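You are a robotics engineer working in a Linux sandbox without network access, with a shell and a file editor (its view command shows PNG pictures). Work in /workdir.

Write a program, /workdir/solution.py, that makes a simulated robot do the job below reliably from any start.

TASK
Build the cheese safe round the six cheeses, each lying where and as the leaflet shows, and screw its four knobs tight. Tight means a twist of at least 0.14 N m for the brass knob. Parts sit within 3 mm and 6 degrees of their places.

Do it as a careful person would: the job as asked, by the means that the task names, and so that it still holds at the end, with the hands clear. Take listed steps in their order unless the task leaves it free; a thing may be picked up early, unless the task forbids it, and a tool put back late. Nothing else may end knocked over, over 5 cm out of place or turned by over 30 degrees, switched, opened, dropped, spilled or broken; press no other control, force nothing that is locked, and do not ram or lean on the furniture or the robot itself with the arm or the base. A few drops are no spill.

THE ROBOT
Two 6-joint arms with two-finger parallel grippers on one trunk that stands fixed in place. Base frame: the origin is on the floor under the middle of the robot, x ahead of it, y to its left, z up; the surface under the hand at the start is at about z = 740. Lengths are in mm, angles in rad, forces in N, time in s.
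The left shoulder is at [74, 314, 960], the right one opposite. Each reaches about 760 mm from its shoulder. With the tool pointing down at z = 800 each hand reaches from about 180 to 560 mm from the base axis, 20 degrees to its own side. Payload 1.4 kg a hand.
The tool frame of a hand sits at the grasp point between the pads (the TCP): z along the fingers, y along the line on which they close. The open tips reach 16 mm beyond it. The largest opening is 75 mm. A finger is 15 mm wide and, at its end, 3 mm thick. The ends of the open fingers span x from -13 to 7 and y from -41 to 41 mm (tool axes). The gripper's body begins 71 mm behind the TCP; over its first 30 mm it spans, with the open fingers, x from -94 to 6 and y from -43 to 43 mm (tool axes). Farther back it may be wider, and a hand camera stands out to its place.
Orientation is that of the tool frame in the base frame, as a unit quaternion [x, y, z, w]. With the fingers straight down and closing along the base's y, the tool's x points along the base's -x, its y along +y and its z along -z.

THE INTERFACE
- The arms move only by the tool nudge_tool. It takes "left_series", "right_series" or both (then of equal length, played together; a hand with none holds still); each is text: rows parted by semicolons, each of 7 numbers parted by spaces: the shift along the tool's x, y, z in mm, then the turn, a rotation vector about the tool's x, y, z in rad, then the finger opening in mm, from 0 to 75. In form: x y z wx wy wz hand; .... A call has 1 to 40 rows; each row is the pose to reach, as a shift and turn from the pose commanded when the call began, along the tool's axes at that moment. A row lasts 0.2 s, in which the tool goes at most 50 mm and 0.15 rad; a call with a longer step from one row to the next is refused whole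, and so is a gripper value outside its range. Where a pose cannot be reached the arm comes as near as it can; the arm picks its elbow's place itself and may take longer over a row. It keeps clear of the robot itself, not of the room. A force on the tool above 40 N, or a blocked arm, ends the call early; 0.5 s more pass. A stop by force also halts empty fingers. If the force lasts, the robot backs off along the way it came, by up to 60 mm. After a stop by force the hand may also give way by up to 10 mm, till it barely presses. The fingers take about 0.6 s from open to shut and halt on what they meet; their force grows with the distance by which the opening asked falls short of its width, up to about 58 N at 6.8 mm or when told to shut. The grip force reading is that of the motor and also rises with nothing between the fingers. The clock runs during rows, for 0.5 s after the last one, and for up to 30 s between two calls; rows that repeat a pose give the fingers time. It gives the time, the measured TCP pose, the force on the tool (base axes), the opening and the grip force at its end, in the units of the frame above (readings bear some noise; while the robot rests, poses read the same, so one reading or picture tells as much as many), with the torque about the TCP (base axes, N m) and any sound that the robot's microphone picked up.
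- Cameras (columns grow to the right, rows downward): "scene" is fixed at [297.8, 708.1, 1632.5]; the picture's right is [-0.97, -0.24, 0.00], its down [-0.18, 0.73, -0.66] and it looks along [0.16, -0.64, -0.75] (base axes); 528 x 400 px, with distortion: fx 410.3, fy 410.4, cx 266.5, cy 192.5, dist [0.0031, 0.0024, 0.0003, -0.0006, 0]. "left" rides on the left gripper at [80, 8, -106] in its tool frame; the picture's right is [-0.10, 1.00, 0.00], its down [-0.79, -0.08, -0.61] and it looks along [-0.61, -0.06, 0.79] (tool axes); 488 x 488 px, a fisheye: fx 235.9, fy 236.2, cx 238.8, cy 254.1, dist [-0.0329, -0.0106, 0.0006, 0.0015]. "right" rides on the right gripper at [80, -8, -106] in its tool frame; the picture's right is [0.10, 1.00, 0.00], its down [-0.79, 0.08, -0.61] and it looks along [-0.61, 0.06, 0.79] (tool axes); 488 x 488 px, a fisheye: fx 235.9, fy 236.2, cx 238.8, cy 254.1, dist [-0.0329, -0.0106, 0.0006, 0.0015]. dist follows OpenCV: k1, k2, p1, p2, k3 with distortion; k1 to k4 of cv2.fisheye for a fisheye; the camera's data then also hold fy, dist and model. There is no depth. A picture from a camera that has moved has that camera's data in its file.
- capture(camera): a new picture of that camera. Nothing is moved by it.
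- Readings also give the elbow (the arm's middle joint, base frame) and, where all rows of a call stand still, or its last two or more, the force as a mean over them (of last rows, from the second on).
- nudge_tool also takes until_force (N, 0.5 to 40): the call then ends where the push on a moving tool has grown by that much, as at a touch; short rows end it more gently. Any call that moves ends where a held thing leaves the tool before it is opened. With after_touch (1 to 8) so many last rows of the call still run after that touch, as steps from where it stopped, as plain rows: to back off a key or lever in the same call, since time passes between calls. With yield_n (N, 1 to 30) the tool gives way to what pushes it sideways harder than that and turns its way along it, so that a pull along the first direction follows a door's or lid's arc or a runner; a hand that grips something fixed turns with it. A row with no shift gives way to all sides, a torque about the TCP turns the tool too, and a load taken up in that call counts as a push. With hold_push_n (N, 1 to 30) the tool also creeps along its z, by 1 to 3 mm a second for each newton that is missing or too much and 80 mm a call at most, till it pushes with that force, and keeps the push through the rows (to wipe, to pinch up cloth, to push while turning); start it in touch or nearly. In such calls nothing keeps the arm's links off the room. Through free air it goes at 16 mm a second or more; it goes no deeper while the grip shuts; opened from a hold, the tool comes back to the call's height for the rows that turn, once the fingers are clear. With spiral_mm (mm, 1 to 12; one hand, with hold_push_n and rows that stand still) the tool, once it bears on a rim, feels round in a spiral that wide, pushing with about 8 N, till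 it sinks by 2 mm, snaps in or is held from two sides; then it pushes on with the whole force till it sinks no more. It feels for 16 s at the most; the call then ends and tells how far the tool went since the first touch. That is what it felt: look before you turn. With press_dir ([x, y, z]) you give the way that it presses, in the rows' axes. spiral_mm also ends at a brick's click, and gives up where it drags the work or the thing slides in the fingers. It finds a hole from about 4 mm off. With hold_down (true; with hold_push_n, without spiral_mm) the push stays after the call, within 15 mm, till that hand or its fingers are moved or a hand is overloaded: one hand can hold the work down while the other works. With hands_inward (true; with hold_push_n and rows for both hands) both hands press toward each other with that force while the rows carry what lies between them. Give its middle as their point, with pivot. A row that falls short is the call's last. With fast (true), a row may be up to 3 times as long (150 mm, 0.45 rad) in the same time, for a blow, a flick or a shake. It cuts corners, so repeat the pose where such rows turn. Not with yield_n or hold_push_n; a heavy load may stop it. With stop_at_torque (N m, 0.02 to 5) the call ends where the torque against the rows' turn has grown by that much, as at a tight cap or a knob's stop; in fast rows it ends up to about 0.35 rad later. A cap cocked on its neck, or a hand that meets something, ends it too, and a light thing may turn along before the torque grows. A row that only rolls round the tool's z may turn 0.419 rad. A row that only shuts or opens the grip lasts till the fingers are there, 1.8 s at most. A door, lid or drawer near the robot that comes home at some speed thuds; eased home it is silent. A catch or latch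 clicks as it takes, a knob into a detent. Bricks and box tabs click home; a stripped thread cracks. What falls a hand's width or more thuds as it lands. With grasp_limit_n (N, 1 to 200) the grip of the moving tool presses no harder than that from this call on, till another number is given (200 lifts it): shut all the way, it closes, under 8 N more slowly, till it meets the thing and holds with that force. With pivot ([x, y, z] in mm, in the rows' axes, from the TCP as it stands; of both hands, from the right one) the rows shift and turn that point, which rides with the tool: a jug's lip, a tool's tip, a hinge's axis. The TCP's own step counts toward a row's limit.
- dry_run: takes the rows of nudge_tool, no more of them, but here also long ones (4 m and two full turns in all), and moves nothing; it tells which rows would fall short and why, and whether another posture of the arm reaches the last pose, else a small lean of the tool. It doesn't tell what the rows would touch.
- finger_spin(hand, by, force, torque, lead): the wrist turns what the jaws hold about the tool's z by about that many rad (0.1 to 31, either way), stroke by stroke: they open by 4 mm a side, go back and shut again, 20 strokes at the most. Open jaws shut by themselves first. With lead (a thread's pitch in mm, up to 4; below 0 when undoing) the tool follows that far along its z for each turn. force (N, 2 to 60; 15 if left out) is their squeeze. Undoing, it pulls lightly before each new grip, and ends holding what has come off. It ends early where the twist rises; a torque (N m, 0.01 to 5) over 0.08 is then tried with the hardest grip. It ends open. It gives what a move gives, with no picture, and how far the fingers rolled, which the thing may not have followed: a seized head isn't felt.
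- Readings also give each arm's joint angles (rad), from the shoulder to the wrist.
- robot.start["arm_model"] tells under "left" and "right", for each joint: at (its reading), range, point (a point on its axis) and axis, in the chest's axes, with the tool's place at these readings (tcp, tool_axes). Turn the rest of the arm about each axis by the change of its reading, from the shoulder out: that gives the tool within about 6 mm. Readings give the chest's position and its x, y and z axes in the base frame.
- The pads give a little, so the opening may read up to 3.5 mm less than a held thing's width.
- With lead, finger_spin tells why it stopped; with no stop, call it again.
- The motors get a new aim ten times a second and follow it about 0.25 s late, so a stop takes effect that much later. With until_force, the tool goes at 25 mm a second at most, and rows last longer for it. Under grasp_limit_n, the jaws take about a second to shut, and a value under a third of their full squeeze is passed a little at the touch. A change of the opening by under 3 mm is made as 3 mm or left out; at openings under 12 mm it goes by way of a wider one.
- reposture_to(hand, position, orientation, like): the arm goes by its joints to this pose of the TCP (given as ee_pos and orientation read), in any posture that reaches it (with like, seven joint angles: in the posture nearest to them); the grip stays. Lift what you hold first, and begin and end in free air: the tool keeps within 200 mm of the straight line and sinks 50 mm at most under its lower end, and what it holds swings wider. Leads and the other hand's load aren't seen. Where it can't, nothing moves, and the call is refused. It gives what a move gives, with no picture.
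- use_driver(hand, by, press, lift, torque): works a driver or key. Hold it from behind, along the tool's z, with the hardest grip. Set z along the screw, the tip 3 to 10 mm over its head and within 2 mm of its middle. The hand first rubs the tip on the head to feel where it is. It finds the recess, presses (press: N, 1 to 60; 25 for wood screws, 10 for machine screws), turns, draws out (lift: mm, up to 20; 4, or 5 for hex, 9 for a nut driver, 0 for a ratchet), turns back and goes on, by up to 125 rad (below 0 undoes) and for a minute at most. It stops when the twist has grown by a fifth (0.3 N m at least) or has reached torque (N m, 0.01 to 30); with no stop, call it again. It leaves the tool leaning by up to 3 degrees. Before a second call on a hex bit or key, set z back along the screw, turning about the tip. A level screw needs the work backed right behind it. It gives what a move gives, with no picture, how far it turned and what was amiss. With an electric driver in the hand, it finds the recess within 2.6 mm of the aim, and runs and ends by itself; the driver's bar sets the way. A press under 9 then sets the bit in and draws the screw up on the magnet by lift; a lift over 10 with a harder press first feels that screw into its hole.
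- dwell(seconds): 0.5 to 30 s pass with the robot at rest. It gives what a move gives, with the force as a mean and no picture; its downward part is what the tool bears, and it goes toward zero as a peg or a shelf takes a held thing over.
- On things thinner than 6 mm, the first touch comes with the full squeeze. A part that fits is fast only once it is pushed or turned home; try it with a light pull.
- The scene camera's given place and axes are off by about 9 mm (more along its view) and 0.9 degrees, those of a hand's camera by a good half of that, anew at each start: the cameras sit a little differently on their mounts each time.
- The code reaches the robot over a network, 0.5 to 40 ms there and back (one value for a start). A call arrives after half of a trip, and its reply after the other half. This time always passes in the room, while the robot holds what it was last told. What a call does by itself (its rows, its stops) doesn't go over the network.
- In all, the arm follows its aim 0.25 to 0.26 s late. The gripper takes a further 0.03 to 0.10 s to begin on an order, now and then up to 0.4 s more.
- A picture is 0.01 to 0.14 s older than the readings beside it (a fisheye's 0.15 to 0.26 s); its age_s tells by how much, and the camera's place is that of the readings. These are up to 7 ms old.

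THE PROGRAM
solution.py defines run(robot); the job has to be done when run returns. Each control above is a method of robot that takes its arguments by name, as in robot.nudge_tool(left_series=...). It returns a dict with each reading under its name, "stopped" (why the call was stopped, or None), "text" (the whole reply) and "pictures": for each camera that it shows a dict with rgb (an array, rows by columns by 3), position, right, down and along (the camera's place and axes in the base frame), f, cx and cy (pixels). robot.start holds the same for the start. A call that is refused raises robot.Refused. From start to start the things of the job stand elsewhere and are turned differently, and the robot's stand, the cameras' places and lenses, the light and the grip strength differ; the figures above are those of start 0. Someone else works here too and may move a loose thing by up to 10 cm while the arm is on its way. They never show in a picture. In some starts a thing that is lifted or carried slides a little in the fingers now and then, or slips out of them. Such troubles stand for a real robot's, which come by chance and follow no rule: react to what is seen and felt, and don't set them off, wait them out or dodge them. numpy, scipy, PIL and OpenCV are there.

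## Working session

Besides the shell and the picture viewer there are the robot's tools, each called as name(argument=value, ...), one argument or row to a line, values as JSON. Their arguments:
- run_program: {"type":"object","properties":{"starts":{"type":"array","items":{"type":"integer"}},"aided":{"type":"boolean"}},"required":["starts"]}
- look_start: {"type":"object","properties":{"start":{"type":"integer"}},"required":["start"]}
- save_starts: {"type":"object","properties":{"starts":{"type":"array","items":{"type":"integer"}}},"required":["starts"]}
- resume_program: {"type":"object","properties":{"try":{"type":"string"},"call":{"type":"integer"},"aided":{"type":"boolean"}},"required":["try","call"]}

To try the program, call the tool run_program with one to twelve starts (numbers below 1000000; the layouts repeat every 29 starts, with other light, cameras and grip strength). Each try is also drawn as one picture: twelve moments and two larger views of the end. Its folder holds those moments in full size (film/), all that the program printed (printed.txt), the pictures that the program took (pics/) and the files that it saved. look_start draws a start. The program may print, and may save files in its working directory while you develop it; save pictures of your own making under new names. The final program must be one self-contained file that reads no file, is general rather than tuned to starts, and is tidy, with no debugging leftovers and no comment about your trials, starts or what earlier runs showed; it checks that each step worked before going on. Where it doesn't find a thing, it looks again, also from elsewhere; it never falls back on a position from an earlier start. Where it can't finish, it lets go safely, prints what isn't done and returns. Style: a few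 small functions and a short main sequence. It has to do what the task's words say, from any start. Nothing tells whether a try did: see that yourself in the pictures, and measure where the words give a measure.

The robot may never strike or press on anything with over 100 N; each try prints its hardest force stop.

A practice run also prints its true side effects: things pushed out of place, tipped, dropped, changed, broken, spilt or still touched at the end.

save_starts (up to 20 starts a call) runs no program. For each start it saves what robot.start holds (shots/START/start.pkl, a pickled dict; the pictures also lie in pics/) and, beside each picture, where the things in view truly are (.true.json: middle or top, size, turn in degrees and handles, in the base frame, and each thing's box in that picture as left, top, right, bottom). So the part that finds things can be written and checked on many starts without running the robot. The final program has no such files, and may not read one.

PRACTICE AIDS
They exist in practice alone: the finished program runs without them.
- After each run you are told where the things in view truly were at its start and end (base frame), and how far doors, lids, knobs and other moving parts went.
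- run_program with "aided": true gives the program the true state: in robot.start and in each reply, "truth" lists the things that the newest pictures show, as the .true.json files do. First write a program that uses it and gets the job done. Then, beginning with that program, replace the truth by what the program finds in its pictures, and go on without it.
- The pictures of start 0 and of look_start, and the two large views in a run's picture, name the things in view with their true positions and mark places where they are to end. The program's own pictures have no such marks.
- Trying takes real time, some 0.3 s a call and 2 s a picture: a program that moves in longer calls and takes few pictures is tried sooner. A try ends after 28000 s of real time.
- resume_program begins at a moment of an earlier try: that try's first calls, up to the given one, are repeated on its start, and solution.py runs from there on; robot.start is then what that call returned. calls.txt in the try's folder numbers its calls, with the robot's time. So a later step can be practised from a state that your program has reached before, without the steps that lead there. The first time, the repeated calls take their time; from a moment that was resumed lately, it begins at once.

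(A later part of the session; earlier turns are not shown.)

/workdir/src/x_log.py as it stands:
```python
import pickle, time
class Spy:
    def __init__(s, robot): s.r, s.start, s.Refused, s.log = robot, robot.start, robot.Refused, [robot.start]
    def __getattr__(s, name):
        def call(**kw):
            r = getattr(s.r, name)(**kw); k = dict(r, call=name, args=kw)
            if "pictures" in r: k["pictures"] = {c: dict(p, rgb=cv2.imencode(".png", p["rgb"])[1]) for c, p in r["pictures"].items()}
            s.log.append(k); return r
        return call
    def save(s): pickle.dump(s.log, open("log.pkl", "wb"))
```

View /workdir/tmp/m.png

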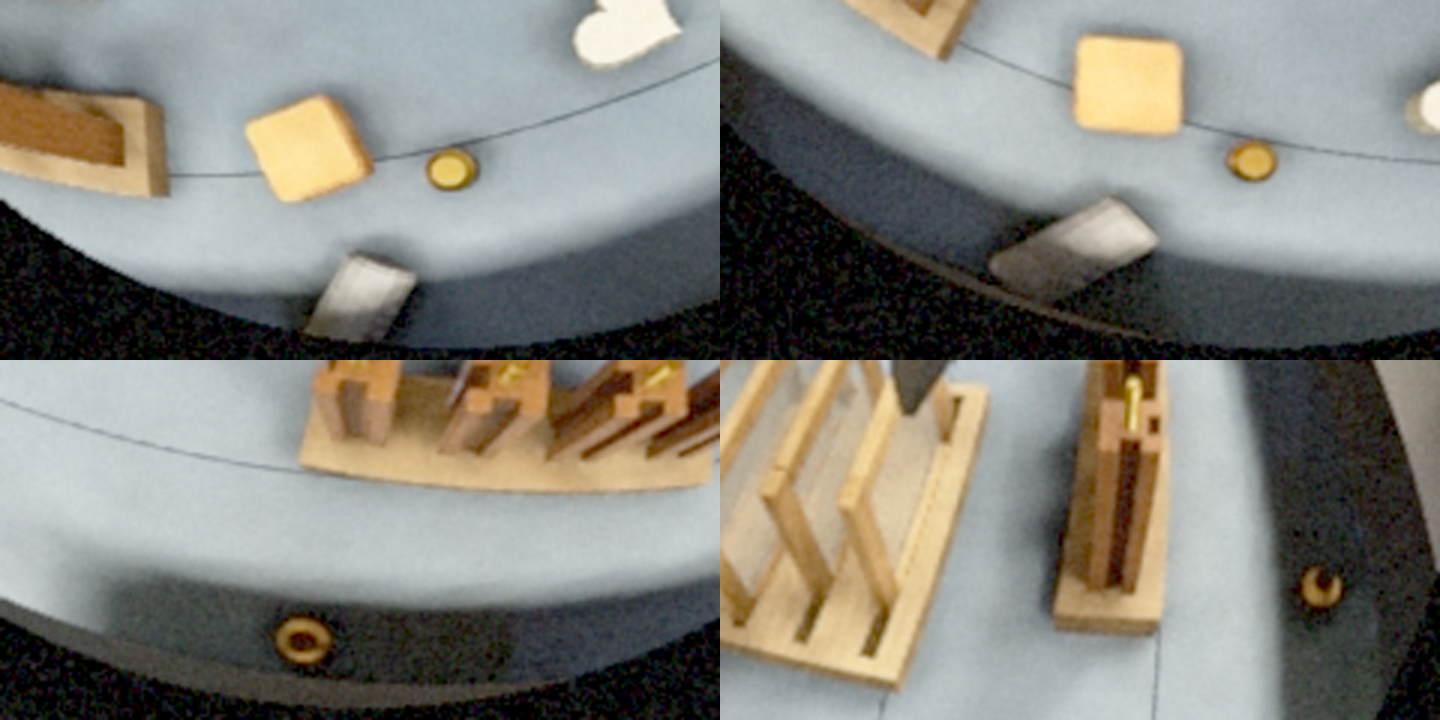

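```bash
cd /workdir && ls && cat build.sh && cat src/a_math.py src/b_shapes.py
```

```text
ba.py
boot.py
build.sh
det.py
dev.py
dev0.py
dims.py
fit2.py
fit3.py
fit4.py
fitarm.py
kin.py
lay.py
pics
runs
shots
solution.py
src
start0
tmp
tools.py
z.py
#!/bin/bash
# usage: build.sh [experiment file]
cd /workdir
if [ -n "$1" ]; then cat src/[a-h]_*.py src/x_log.py src/$1.py > solution.py; else cat src/[a-h]_*.py > solution.py; fi
python -c "import ast;ast.parse(open('solution.py').read())"; wc -l solution.py
"""Builds the cheese safe with two arms, guided by the hand cameras.

Every part has a model. Its edges are fitted to each picture in one filter, which also learns the errors of the
arms and the camera mounts. Grasps and paths are planned on these models. Lengths are in mm, angles in rad.
"""
import itertools

import cv2
import numpy as np
from scipy.spatial import ConvexHull
from scipy.spatial.transform import Rotation

EX, EY, EZ = np.eye(3)
DEG = np.pi / 180
TABLE = 740.0


# ---------------------------------------------------------------- poses

def unit(v):
    return v / (np.linalg.norm(v, axis=-1, keepdims=True) + 1e-12)


def rot(v):
    return cv2.Rodrigues(np.asarray(v, float))[0]


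def rotvec(R):
    return Rotation.from_matrix(R).as_rotvec()


def pose(p=(0, 0, 0), R=None):
    T = np.eye(4)
    T[:3, 3] = p
    if R is not None:
        T[:3, :3] = R
    return T


def flat(x, y, z, yaw=0.0):
    return pose((x, y, z), rot(yaw * EZ))


def twist(x):
    return pose(x[:3], rot(x[3:]))


def inv(T):
    return pose(-T[:3, :3].T @ T[:3, 3], T[:3, :3].T)


def apply(T, P):
    return np.asarray(P, float) @ T[:3, :3].T + T[:3, 3]


def shifted(T, by):
    return pose(T[:3, 3] + by, T[:3, :3])


def yaw_of(T):
    return np.arctan2(T[1, 0], T[0, 0])


def gap(A, B):
    """The distance and the angle between two poses."""
    return np.linalg.norm(A[:3, 3] - B[:3, 3]), np.arccos(np.clip((np.sum(A[:3, :3] * B[:3, :3]) - 1) / 2, -1, 1))


def between(A, B, part):
    return pose(A[:3, 3] + (B[:3, 3] - A[:3, 3]) * part, rot(rotvec(B[:3, :3] @ A[:3, :3].T) * part) @ A[:3, :3])


# ---------------------------------------------------------------- arm kinematics

SIDE = {"left": 1.0, "right": -1.0}
Q_LOW = np.array([-2.583, -1.536, 0.035, -1.536, 0.035, -2.059])
Q_HIGH = np.array([3.019, 2.059, 3.054, 1.536, 3.107, 2.059])
UPPER, FORE, FORE_BEND = 264.0, np.hypot(245.0, 60.0), np.arctan2(60.0, 245.0)
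DOWN = np.diag([-1.0, 1.0, -1.0])


def chain(side, q):
    """Joint points, joint axes and tool pose for six joint angles."""
    links = (((60, 300 * side, 960), -side * EZ, q[0]), ((20, 0, 0), EY, q[1]), ((0, 0, 264), EY, q[2] - np.pi / 2),
             ((245, 0, 60), EY, q[3] - np.pi / 2), ((0, 0, -74), side * EX, q[4] - np.pi / 2),
             ((0, 0, 0), side * EZ, q[5]))
    p, R, points, axes = np.zeros(3), np.eye(3), [], []
    for step, axis, angle in links:
        p = p + R @ step
        points.append(p)
        axes.append(R @ axis)
        R = R @ rot(axis * angle)
    return np.array(points), np.array(axes), pose(p + R @ (-44.0, 0, -166.3), R @ DOWN)


def fk(side, q):
    return chain(side, q)[2]


def ik(side, T):
    """Joint angles (elbow up) for one or many tool poses, and how far inside the arm's limits they lie."""
    x, y, z = (T[..., :3, i] for i in range(3))
    wrist = T[..., :3, 3] - 44.0 * x - 166.3 * z - (60, 300 * side, 960)
    turn = np.arctan2(wrist[..., 1], wrist[..., 0])
    ahead, across = (np.stack([np.cos(a), np.sin(a), 0 * a], -1) for a in (turn, turn + np.pi / 2))
    swing = np.arcsin(np.clip(np.sum(across * z, -1), -1, 1))
    pitch = np.arctan2(-np.sum(ahead * z, -1), -z[..., 2])
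    roll = np.arctan2(-np.sum(across * x, -1), np.sum(across * y, -1))
    out, up = np.sum(ahead * wrist, -1) - 20 + 74 * np.sin(pitch), wrist[..., 2] + 74 * np.cos(pitch)
    span = np.hypot(out, up)
    bend = np.arccos(np.clip((span ** 2 - UPPER ** 2 - FORE ** 2) / (2 * UPPER * FORE), -1, 1))
    shoulder = np.arctan2(out, up) - np.arctan2(FORE * np.sin(bend), UPPER + FORE * np.cos(bend))
    elbow = bend + FORE_BEND
    q = np.stack([-side * turn, shoulder, elbow, pitch - shoulder - elbow + np.pi, side * swing + np.pi / 2,
                  side * roll], -1)
    return q, np.minimum(np.minimum(q - Q_LOW, Q_HIGH - q).min(-1), (UPPER + FORE - span) / 100)


def gravity(points, axes, T):
    """The torque of the arm's own weight at each joint (N m)."""
    centres = np.array([(points[1] + points[2]) / 2, (points[2] + points[3]) / 2, (points[3] + points[4]) / 2,
                        *apply(T, [(-44, 0, -150), (-40, 0, -90)])])
    lever = (centres[None] - points[:, None]) * np.triu(np.ones((6, 6)))[:, 1:, None]
    moment = np.array([1.24, 0.85, 0.46, 0.35, 0.6]) @ lever * 9.81e-3
    return moment[:, 0] * axes[:, 1] - moment[:, 1] * axes[:, 0]


def tool_frame(yaw, tilt=0.0, lean=0.0):
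    """Fingers down with the camera behind them as seen along `yaw`, the tips swung ahead and to the left."""
    return rot(yaw * EZ) @ rot(-tilt * EY) @ rot(lean * EX) @ DOWN


# ---------------------------------------------------------------- shapes

# The tone of a top face (log brightness, log red over blue, greenness), then how much each of these varies.
PAINTS = {
    "table": (4.75, -0.25, 0.02, 0.45, 0.12, 0.04), "marble": (5.33, 0.1, 0.02, 0.3, 0.11, 0.04),
    "mat": (5.15, 0.68, 0.21, 0.3, 0.2, 0.07), "hole": (3.9, 0.35, 0.05, 0.6, 0.4, 0.1),
    "pine": (4.85, 0.8, 0.11, 0.42, 0.25, 0.06), "teak": (4.3, 1.2, 0.03, 0.42, 0.33, 0.12),
    "brass": (4.4, 1.2, 0.33, 0.7, 0.4, 0.15), "white": (5.45, 0.13, 0.03, 0.3, 0.13, 0.04),
    "yellow": (5.0, 1.2, 0.39, 0.35, 0.28, 0.08), "orange": (5.05, 1.05, 0.2, 0.35, 0.28, 0.07),
    "grey": (5.15, 0.09, 0.01, 0.3, 0.11, 0.04), "black": (3.6, 0.2, 0.02, 0.55, 0.25, 0.07),
    "vague": (4.7, 0.2, 0.04, 0.6, 0.5, 0.1)}
PAINT = {name: i for i, name in enumerate(PAINTS)}
TONES = np.array(list(PAINTS.values()))


def rect(a, b, x=0.0, y=0.0):
    return np.array([(-a, -b), (a, -b), (a, b), (-a, b)]) + (x, y)


def disc(r, x=0.0, y=0.0, n=20):
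    a = np.arange(n) * 2 * np.pi / n
    return np.column_stack([np.cos(a), np.sin(a)]) * r * (1 + 3.3 / n ** 2) + (x, y)


def rounded(a, r):
    arcs = [k * np.pi / 2 + np.linspace(np.pi, 1.5 * np.pi, 4) for k in range(4)]
    return np.vstack([c + r * np.column_stack([np.cos(t), np.sin(t)]) for c, t in zip(rect(a - r, a - r), arcs)])


class Solid:
    """A body lofted through counter-clockwise outlines at rising heights; one outline alone makes a marking."""

    def __init__(self, paint, *levels, at=np.eye(4)):
        self.paint = PAINT[paint]
        self.rings = apply(at, [np.column_stack([outline, np.full(len(outline), z)]) for z, outline in levels])
        self.up = at[:3, 2]
        corners = self.rings.reshape(-1, 3)
        hull = ConvexHull(corners if len(levels) > 1 else np.vstack([corners, corners - 0.1 * self.up]))
        self.planes = hull.equations[np.unique(hull.equations.round(3) + 0.0, axis=0, return_index=True)[1]]
        self.centre = (corners.min(0) + corners.max(0)) / 2
        self.radius = np.linalg.norm(corners - self.centre, axis=1).max()

    def edges(self):
        """Start, end, and the normals of the faces on the left and on the right of each edge."""
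        ring, after = self.rings, np.roll(self.rings, -1, 1)
        walls = unit(np.cross(after[1:] - ring[:-1], ring[1:] - after[:-1]))
        cap = np.broadcast_to(self.up, ring[:1].shape)
        faces = np.concatenate([-cap, walls, cap])
        around = np.stack([ring, after, faces[1:], faces[:-1]], 2).reshape(-1, 4, 3)
        upward = np.stack([ring[:-1], ring[1:], np.roll(walls, 1, 1), walls], 2).reshape(-1, 4, 3)
        edges = np.concatenate([around, upward])
        return edges[np.sum(np.cross(edges[:, 2], edges[:, 3]) * (edges[:, 1] - edges[:, 0]), 1) > -1e-6]

    def distance(self, P):
        return (P @ self.planes[:, :3].T + self.planes[:, 3]).max(-1)

    def hit(self, origin, rays):
        """How far each ray goes till it meets the body's hull, and the normal there."""
        along = rays @ self.planes[:, :3].T + 1e-12
        t = -(self.planes[:, :3] @ origin + self.planes[:, 3]) / along
        entry = np.where(along < 0, t, -np.inf)
        near = entry.max(1)
        met = (near > 0) & (near < np.where(along > 0, t, np.inf).min(1))
        return np.where(met, near, np.inf), self.planes[entry.argmax(1), :3]


def prism(paint, outline, low, high):
    return Solid(paint, (low, outline), (high, outline))


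class Shape:
    """Solids with points spread along their edges."""

    def __init__(self, solids, step=4.0):
        self.solids, rows = solids, []
        for k, solid in enumerate(solids):
            for a, b, left, right in solid.edges():
                length = np.linalg.norm(b - a)
                n = max(int(length / step), int(length > 1.4))
                rows += [(*(a + (b - a) * (i + 0.5) / n), *unit(b - a), *left, *right, k) for i in range(n)]
        rows = np.array(rows)
        for k, solid in enumerate(solids):
            aside = 0.4 * (rows[:, 6:9] - rows[:, 9:12])
            seam = np.minimum(solid.distance(rows[:, :3] + aside), solid.distance(rows[:, :3] - aside)) < 0
            same = [j != k and solids[j].paint == solid.paint for j in rows[:, 12].astype(int)]
            rows = rows[~(seam & same)]
        self.points, self.along, self.left, self.right = (rows[:, i:i + 3] for i in (0, 3, 6, 9))
        self.solid = rows[:, 12].astype(int)
        self.paint = np.array([s.paint for s in solids])[self.solid]
        self.low, self.high = self.points.min(0), self.points.max(0)

    def distance(self, P):
        return np.min([s.distance(P) for s in self.solids if len(s.rings) > 1], 0)


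CORNERS = rect(100.0, 75.0)
BASE_TOP, POST_HEIGHT, TENON, STUD, ROOF_THICK, PANEL_HEIGHT, SHELF_TOP, KNOB_HEIGHT = 24, 110, 15, 22, 10, 108, 56, 18
RACK_TOP, POST_RACK_TOP = 20, 22


def base_shape(half=120, half_y=95, socket=8.5, mat=24.8, pitch=52.3, cx=100, cy=75, top=BASE_TOP):
    return Shape([prism("marble", rect(half, half_y), 0, top)]
                 + [Solid("hole", (top + 0.1, rect(socket, socket, *c))) for c in rect(cx, cy)]
                 + [Solid("mat", (top + 0.2, disc(mat, x, n=28))) for x in (-pitch, 0, pitch)], 5)


def post_shape(half=13, groove=4.8, floor=7, height=POST_HEIGHT, stud=3, tip=STUD, tenon=7.5, depth=TENON):
    a, g, f = half, groove, floor
    blocks = ((-a, -a, f, f), (f, -a, a, -g), (-a, f, -g, a), (g, g, a, a))
    return Shape([prism("teak", [(x, y), (X, y), (X, Y), (x, Y)], 0, height) for x, y, X, Y in blocks]
                 + [prism("teak", rect(tenon, tenon), -depth, 0), prism("brass", disc(stud, n=10), height, height + tip)], 3.5)


def panel_shape(half, bar=12, thick=4, height=PANEL_HEIGHT, stile=15):
    inner = half - stile
    return Shape([prism("pine", rect(stile / 2, thick, s * (half - stile / 2)), 0, height) for s in (-1, 1)]
                 + [prism("pine", rect(inner, thick), z, z + bar) for z in (0, height - bar)]
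                 + [prism("vague", rect(inner, 0.3), bar, height - bar)], 5)


def shelf_shape(half=85, half_y=60, slat=7, thick=12, rail=10, drop=12, leg=10, top=SHELF_TOP):
    ys = np.linspace(slat - half_y, half_y - slat, 4)
    return Shape([prism("pine", rect(half, slat, 0, y), top - thick, top) for y in ys]
                 + [prism("pine", rect(rail / 2, half_y, s * (half - rail / 2)), top - drop, top) for s in (-1, 1)]
                 + [prism("pine", rect(leg / 2, leg / 2, *c), 0, top - drop)
                    for c in rect(half - leg / 2, half_y - leg / 2)], 5)


def roof_shape(half=116, half_y=91, thick=ROOF_THICK, hole=4.5, handle=11.6, top=37, bevel=2, cx=100, cy=75):
    return Shape([prism("teak", rect(half, half_y), 0, thick),
                  Solid("pine", (thick, disc(handle)), (top - bevel, disc(handle)), (top, disc(handle - bevel)))]
                 + [Solid("hole", (thick + 0.1, disc(hole, *c, n=12))) for c in rect(cx, cy)], 5)


def round_shape(paint, r, height, bevel, drop, foot=1.0):
    return Shape([Solid(paint, (0, disc(r - foot)), (foot, disc(r)), (height - drop, disc(r)),
                        (height, disc(r - bevel)))], 3)


def square_shape(half=23, r=6, height=24, bevel=2):
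    return Shape([Solid("orange", (0, rounded(half - bevel, r - bevel)), (bevel, rounded(half, r)),
                        (height - bevel, rounded(half, r)), (height, rounded(half - bevel, r - bevel)))], 3)


def pyramid_shape(half=23, r=3, top=12, height=38, skirt=3):
    return Shape([Solid("grey", (0, rounded(half, r)), (skirt, rounded(half, r)), (height, rounded(top, r)))], 3)


def heart_shape(half=25, long=45, height=24):
    t = -np.arange(32) * np.pi / 16
    y = 13 * np.cos(t) - 5 * np.cos(2 * t) - 2 * np.cos(3 * t) - np.cos(4 * t)
    outline = np.column_stack([half * np.sin(t) ** 3, (y + 2.54) * long / 28.92])
    return Shape([prism("white", outline, 0, height)], 3)


def log_shape(r=16, half=36, height=29, bevel=2, mid=14.5):
    def section(radius):
        return np.clip(disc(radius, 0, mid, 14), (-99, r - radius), (99, height - r + radius))
    return Shape([Solid("grey", (-half, section(r - bevel)), (bevel - half, section(r)), (half - bevel, section(r)),
                        (half, section(r - bevel)), at=pose(R=rot(np.pi / 2 * EX)))], 3)


def post_rack_shape(half=100, half_y=28, top=POST_RACK_TOP, socket=8.5):
    return Shape([prism("pine", rect(half, half_y), 0, top)]
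                 + [Solid("hole", (top + 0.1, rect(socket, socket, x))) for x in (-75, -25, 25, 75)], 5)


def panel_rack_shape(half=103, half_y=76, top=RACK_TOP, slot=94.6, wide=5):
    return Shape([prism("pine", rect(half, half_y), 0, top)]
                 + [Solid("hole", (top + 0.1, rect(slot, wide, 0, y))) for y in (-57, -19, 19, 57)], 6)


def finger_shape(side, n0=6.0, f0=-6.9, t0=2.8, n1=6.25, t1=7.55, z1=-11.4, n2=6.45, t2=19.2, z2=-40, slope=0.84, back=0.03, p0=0.15):
    def level(z, near, thick):
        far, pad = f0 - slope * (16 - z), p0 + back * (16 - z)
        outline = np.array([(far, pad), (near, pad), (near, thick), (far, thick)]) * (1, side)
        return z, outline[::side]
    return Shape([Solid("black", level(z1, n1, t1), level(16, n0, t0)), Solid("black", level(z2, n2, t2), level(z1, n1, t1)),
                  Solid("vague", level(-69, 7, 25), level(-52, 7, 25), level(z2 + 1, n2, t2 - 0.5))], 2.0)


def palm_shape():
    return Shape([prism("vague", rect(51, 45, -44), -90, -63), prism("vague", disc(32, -44, n=10), -200, -90),
                  prism("vague", rect(15, 15, 95), -135, -110)], 10)


SHAPES = {
    "base": base_shape(), "post": post_shape(), "short": panel_shape(67), "long": panel_shape(92),
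    "shelf": shelf_shape(), "roof": roof_shape(), "knob": round_shape("brass", 10, KNOB_HEIGHT, 3.5, 3),
    "white": round_shape("white", 23, 34, 4, 4), "yellow": round_shape("yellow", 23, 26, 4, 4),
    "square": square_shape(), "pyramid": pyramid_shape(), "heart": heart_shape(), "log": log_shape(),
    "post rack": post_rack_shape(), "panel rack": panel_rack_shape(),
    "finger+": finger_shape(1), "finger-": finger_shape(-1), "palm": palm_shape()}
```

```bash
cd /workdir && cat src/c_belief.py
```

```text
# ---------------------------------------------------------------- what is known, and how pictures improve it

def spread(*values):
    """Six standard deviations from three in mm and three in degrees."""
    return np.array(values, float) * (1, 1, 1, DEG, DEG, DEG)


def lying(shift, turn):
    return spread(shift, shift, 0.25, 0.15, 0.15, turn)


class Belief:
    """The mean and covariance of all small unknown errors: of the arms, the cameras and the things."""

    def __init__(self):
        self.mean, self.cov = np.zeros(0), np.zeros((0, 0))
        self.things, self.arms = [], []

    def add(self, n):
        self.mean, self.cov = np.pad(self.mean, (0, n)), np.pad(self.cov, (0, n))
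        return slice(len(self.mean) - n, len(self.mean))

    def reset(self, index, sigma):
        self.mean[index] = self.cov[index] = self.cov[:, index] = 0
        self.cov[index, index] = np.diag(np.square(sigma))

    def bodies(self):
        placed = [t for t in self.things if t.known and getattr(t.parent, "known", True)]
        return placed + [part for arm in self.arms for part in arm.parts]


class Frame:
    """An uncertain pose that rides on a parent frame (None: the room)."""

    def __init__(self, belief, kind=None):
        self.belief, self.kind, self.shape, self.index = belief, kind, SHAPES.get(kind), belief.add(6)
        self.parent, self.pivot, self.rest, self.known = None, np.eye(4), np.eye(4), False

    def put(self, parent, local, sigma, pivot=None):
        self.parent, self.pivot, self.known = parent, local if pivot is None else pivot, True
        self.rest = inv(self.pivot) @ local
        self.belief.reset(self.index, sigma)
        return self

    def move_to(self, parent, sigma, pivot=None):
        self.put(parent, self.pose() if parent is None else inv(parent.pose()) @ self.pose(), sigma, pivot)

    def local(self):
        return self.pivot @ twist(self.belief.mean[self.index]) @ self.rest

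    def pose(self):
        return self.local() if self.parent is None else self.parent.pose() @ self.local()

    def jacobian(self):
        """How the frame moves in the room (as a twist) with each unknown."""
        J = np.zeros((6, len(self.belief.mean))) if self.parent is None else self.parent.jacobian()
        G = self.pose() @ inv(self.rest)
        R = G[:3, :3]
        J[:, self.index] = np.block([[R, np.cross(G[:3, 3], R.T).T], [0 * R, R]])
        return J

    def rides_on(self, frame):
        return self is frame or (self.parent is not None and self.parent.rides_on(frame))

    def with_riders(self):
        return [t for t in self.belief.things if t is self or (t.known and t.rides_on(self))]


class Linkage:
    """An arm whose true joint angles differ from the readings by offsets, sag, and a part that comes and goes."""

    OFFSET = np.array([0.4, 0.4, 0.5, 3.0, 1.6, 3.5]) * DEG
    SAG = np.array([0.0, 0.05, 0.05, 0.4, 0.4, 0.3]) * DEG
    SLACK = np.array([0.06, 0.06, 0.08, 0.15, 0.15, 0.3]) * DEG

    def __init__(self, belief, side, q, mount):
        self.belief, self.side, self.q, self.mount, self.tints = belief, side, q, mount, []
        self.offset, self.sag, self.slack = belief.add(6), belief.add(6), belief.add(6)
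        self.foot, self.camera = Frame(belief), Frame(belief)
        self.parts = [Frame(belief, kind).put(self, np.eye(4), np.zeros(6)) for kind in ("finger+", "finger-", "palm")]
        for index, sigma in ((self.offset, self.OFFSET), (self.sag, 0.6 * self.SAG), (self.slack, self.SLACK)):
            belief.reset(index, sigma)
        self.foot.put(None, np.eye(4), spread(2.5, 2.5, 3, 0.3, 0.8, 0), pose((60, 300 * side, 920)))
        self.camera.put(self, mount, spread(4, 4, 5, 0.4, 0.4, 0.4))
        points, axes, T = chain(side, ik(side, pose((400, 300 * side, 800), DOWN))[0])
        tie = np.eye(len(belief.mean))  # the readings are true where the hand points down ahead of the shoulder
        tie[self.foot.index, self.offset][:3] = np.cross(T[:3, 3] - points, axes).T
        belief.cov = tie @ belief.cov @ tie.T
        self.set_reading(q, 75.0)
        belief.arms.append(self)

    def set_reading(self, q, width):
        b, keep = self.belief, np.exp(-np.abs(q - self.q).sum() / 0.6)
        b.mean[self.slack] *= keep
        b.cov[self.slack] *= keep
        b.cov[:, self.slack] *= keep
        b.cov[self.slack, self.slack] += np.diag(self.SLACK ** 2 * (1 - keep ** 2))
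        self.q, self.width, self.load, self.cache = q, width, gravity(*chain(self.side, q)), (None, None)
        for finger, sign in zip(self.parts, (1, -1)):
            finger.pivot = pose(sign * width / 2 * EY)

    def error(self, load):
        x = self.belief.mean
        return x[self.offset] + x[self.slack] + (self.SAG + x[self.sag]) * load

    def links(self):
        if self.cache[0] != self.belief.mean.tobytes():
            F, (points, axes, T) = self.foot.pose(), chain(self.side, self.q + self.error(self.load))
            self.cache = self.belief.mean.tobytes(), (apply(F, points), axes @ F[:3, :3].T, F @ T)
        return self.cache[1]

    def pose(self):
        return self.links()[2]

    def jacobian(self):
        points, axes, _ = self.links()
        J, S = self.foot.jacobian(), np.hstack([np.cross(points, axes), axes]).T
        J[:, self.offset], J[:, self.slack], J[:, self.sag] = S, S, S * self.load
        return J

    def rides_on(self, frame):
        return self is frame


def link_balls(points, axes):
    """Centres and radii of balls that cover an arm from its shoulder to its wrist."""
    upper, fore = np.linspace(points[1], points[2], 6), np.linspace(points[2], points[3], 7)
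    return np.vstack([upper, fore, points[4], points[4] + 45 * unit(np.cross(points[4] - points[3], axes[3]))]), 45.0


def tone(rgb):
    """Log brightness, log red over blue, and greenness."""
    r, g, b = np.moveaxis(np.log(rgb + 10), -1, 0)
    return np.stack([np.log(rgb.mean(-1) + 10), r - b, g - (r + b) / 2], -1)


class Picture:
    """A fisheye picture, with the readings of both arms at its time."""

    def __init__(self, data, arm):
        self.arm, self.readings = arm, [(a.q, a.width) for a in arm.belief.arms]
        self.focal, self.centre = np.array([data["f"], data["fy"]]), np.array([data["cx"], data["cy"]])
        self.dist, self.raw, self.centre = data["dist"], data["rgb"], self.centre + (0.8, 0.6)
        self.rgb = cv2.GaussianBlur(self.raw.astype(np.float32), (0, 0), 0.6)
        tones = tone(self.rgb[20:230:3, 60:430:3]).reshape(-1, 3)
        arm.tints.append(np.percentile(tones[tones[:, 0] >= np.median(tones[:, 0]), 1], 20))
        self.cast = np.array([0, np.median(arm.tints) + 0.29, 0])

    def recall(self):
        """Sets the arms' models as they stood for this picture."""
        for arm, reading in zip(self.arm.belief.arms, self.readings):
            arm.set_reading(*reading)
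        return self

    def project(self, X):
        r = np.hypot(X[..., 0], X[..., 1]) + 1e-9
        angle = np.arctan2(r, X[..., 2])
        bent = angle * np.polyval([*self.dist[::-1], 1], np.minimum(angle, 1.5) ** 2)
        return X[..., :2] * (bent / r)[..., None] * self.focal + self.centre

    def shows(self, uv):
        return np.linalg.norm(uv - 243.5, axis=-1) < 233

    def tones(self, rgb):
        return tone(rgb) - self.cast * np.clip((252 - rgb.max(-1, keepdims=True)) / 20, 0, 1)

    def colours(self, uv):
        return cv2.remap(self.rgb, uv.astype(np.float32), None, cv2.INTER_CUBIC).clip(0, 255)


def cast_rays(picture, rays, owner=None, solid=None):
    """Distance, paint and upward share of the normal of what each ray meets first, its own solid aside."""
    belief, eye = picture.arm.belief, picture.arm.camera.pose()[:3, 3]
    depth = np.where(rays[:, 2] < -0.05, (TABLE - eye[2]) / np.minimum(rays[:, 2], -0.05), 1e4)
    on_table = np.all(np.abs(eye[:2] + depth[:, None] * rays[:, :2] - (470, -50)) < (340, 600), 1)
    paint, upward = np.where(on_table, PAINT["table"], PAINT["vague"]), np.ones(len(rays))
    for body in belief.bodies():
        T = body.pose()
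        origin, local = apply(inv(T), eye), rays @ T[:3, :3]
        for k, s in enumerate(body.shape.solids):
            to_centre = s.centre - origin
            near = np.maximum(local @ to_centre, 0) ** 2 > to_centre @ to_centre - s.radius ** 2
            near = np.flatnonzero(near if owner is None else near & ((owner != id(body)) | (solid != k)))
            if len(near):
                t, normal = s.hit(origin, local[near])
                first = t < depth[near]
                near = near[first]
                depth[near], paint[near], upward[near] = t[first], s.paint, normal[first] @ T[2, :3]
    for arm in belief.arms:
        if arm is not picture.arm:
            centres, radius = link_balls(*arm.links()[:2])
            t = rays @ (centres - eye).T
            t = np.where((t > 0) & (np.sum((centres - eye) ** 2, 1) - t ** 2 < radius ** 2), t, np.inf).min(1)
            paint[t < depth] = PAINT["vague"]
            depth = np.minimum(depth, t)
    return depth, paint, upward


def expected(paint, upward):
    tones = TONES[paint]
    tones[:, 0] -= np.where(paint == PAINT["black"], 0, 0.7 * (1 - np.clip(upward, 0, 1)))
    return tones


def visible_edges(picture, bodies):
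    """For each body, the edge points in view and the tones expected on their left and right."""
    C, rows = picture.arm.camera.pose(), []
    for body in bodies:
        T, s = body.pose(), body.shape
        to_eye = apply(inv(T), C[:3, 3]) - s.points
        far = np.linalg.norm(to_eye, axis=1)
        left, right = np.sum(s.left * to_eye, 1) / far, np.sum(s.right * to_eye, 1) / far
        crease = np.sum(s.left * s.right, 1) < 0.8
        use = (np.maximum(left, right) > 0) & (crease | (np.minimum(left, right) < 0)) & (far < 750)
        use &= picture.shows(picture.project(apply(inv(C) @ T, s.points))) & (s.paint != PAINT["vague"])
        i = np.flatnonzero(use)
        rows.append((i, np.full(len(i), id(body)), s.solid[i], s.paint[i], -unit(to_eye[i]) @ T[:3, :3].T, far[i],
                     np.column_stack([left[i], right[i]]), np.column_stack([s.left[i], s.right[i]]).reshape(-1, 2, 3) @ T[2, :3]))
    index, owner, solid, paint, rays, far, facing, upward = map(np.concatenate, zip(*rows))
    depth, behind, behind_up = cast_rays(picture, rays, owner, solid)
    sides = np.stack([expected(np.where(facing[:, k] > 0, paint, behind),
                               np.where(facing[:, k] > 0, upward[:, k], behind_up)) for k in (0, 1)], 1)
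    contrast = np.linalg.norm((sides[:, 0, :3] - sides[:, 1, :3]) / (0.3, 0.3, 0.15), axis=1)
    sliver = (facing.min(1) > 0) & (facing.min(1) < 0.12)
    seen = (depth > far - 2.0) & (contrast > 1) & ~sliver & ((behind != PAINT["vague"]) | (depth > far + 10) | (facing.min(1) > 0))
    return {b: (index[m], sides[m]) for b in bodies for m in [seen & (owner == id(b))] if m.sum() >= 6}


def edge_geometry(picture, body, index):
    """Where edge points fall in the picture, the edges' normals there, and how they shift with a twist of the body."""
    C, T = picture.arm.camera.pose(), body.pose()
    X = apply(T, body.shape.points[index])
    seen = apply(inv(C), X)
    uv = picture.project(seen)
    slope = (picture.project(seen[:, None] + 0.01 * C[:3, :3]) - uv[:, None]) / 0.01
    along = unit(np.einsum("ni,nij->nj", body.shape.along[index] @ T[:3, :3].T, slope))
    normal = along[:, ::-1] * (-1, 1)
    g = np.einsum("nij,nj->ni", slope, normal)
    return uv, normal, np.hstack([g, np.cross(X, g)])


def search_edges(picture, uv, normal, sides, sigma):
    """The likeliest edge on each normal: its offset in pixels and the belief in it."""
    reach = int(2.5 * sigma.max()) + 2
    steps = np.arange(-2 * reach - 4, 2 * reach + 5) / 2
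    profile = picture.colours(uv[:, None] + steps[:, None] * normal[:, None])
    tones, steps = picture.tones(profile), steps[4:-4]
    rise = np.linalg.norm(profile[:, 2:] - profile[:, :-2], axis=2)
    before, here, after = rise[:, 2:-4], rise[:, 3:-3], rise[:, 4:-2]
    offset = steps + 0.25 * np.clip((after - before) / np.maximum(2 * here - before - after, 1e-6), -1, 1)
    offset -= 0.2 * np.tanh(2 * (tones[:, :-8, 0] - tones[:, 8:, 0]))
    strength = (here / (profile[:, 4:-4].mean(2) + 25) / 0.1) ** 2
    misfit = sum(np.minimum((((t - sides[:, k, None, :3]) / sides[:, k, None, 3:]) ** 2).sum(2), 9)
                 for k, t in enumerate((tones[:, :-8], tones[:, 8:])))
    chance = ((here > before) & (here >= after)) * strength / (1 + strength) * np.exp(-misfit / 4)
    chance *= np.exp(-0.5 * (offset / sigma[:, None]) ** 2)
    best = np.arange(len(uv)), chance.argmax(1)
    return offset[best], chance[best] / (chance.sum(1) + 0.04)


def fit(picture, bodies, rounds=7, widest=12.0, jolt=0.0):
    """Fits the bodies' edges to the picture, updates the belief, and tells how well each body matched (0 to 1)."""
    belief, camera = picture.arm.belief, picture.arm.camera
    prior, scores, cov = belief.mean, {}, belief.cov
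    belief.mean = prior + jolt
    for n in range(rounds):
        if n in (0, rounds // 2, rounds - 2):
            edges = visible_edges(picture, bodies)
        H, pull, eye = np.zeros_like(cov), np.zeros_like(prior), camera.jacobian()
        for body, (index, sides) in edges.items():
            uv, normal, J = edge_geometry(picture, body, index)
            A = body.jacobian() - eye
            doubt = np.sqrt(np.maximum(np.sum(J @ (A @ belief.cov @ A.T) * J, 1), 0))
            sigma = np.hypot(0.7, np.minimum(doubt, widest) * max(0, 1 - n / (rounds - 2.0)) ** 2)
            offset, weight = search_edges(picture, uv, normal, sides, sigma)
            scores[body] = weight.mean(), len(index)
            weight *= min(1, 25 / (weight.sum() + 1e-6)) / (0.6 * sigma) ** 2
            H += A.T @ (J.T * weight) @ J @ A
            pull += A.T @ (J.T @ (weight * offset))
        cov = np.linalg.solve(np.eye(len(H)) + belief.cov @ H, belief.cov)
        belief.mean = prior + cov @ (pull + H @ (belief.mean - prior))
    belief.cov = (cov + cov.T) / 2
    return scores


def overall(scores):
    return sum(match * n for match, n in scores) / (sum(n for _, n in scores) + 3)


def best_fit(picture, bodies, tries, enough=0.7):
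    """Fits from several starting points, drawn from the belief, till one matches well."""
    belief, rng, results = picture.arm.belief, np.random.default_rng(0), []
    mean, cov = belief.mean, belief.cov
    while len(results) < tries and not (results and results[-1][0] > enough):
        belief.mean, belief.cov = mean, cov
        jolt = rng.multivariate_normal(0 * mean, cov, check_valid="ignore") if results else 0.0
        scores = fit(picture, bodies, 12, 8 if results else 12, jolt)
        results.append((overall(scores.values()), belief.mean, belief.cov))
    match, belief.mean, belief.cov = max(results, key=lambda result: result[0])
    return match
```

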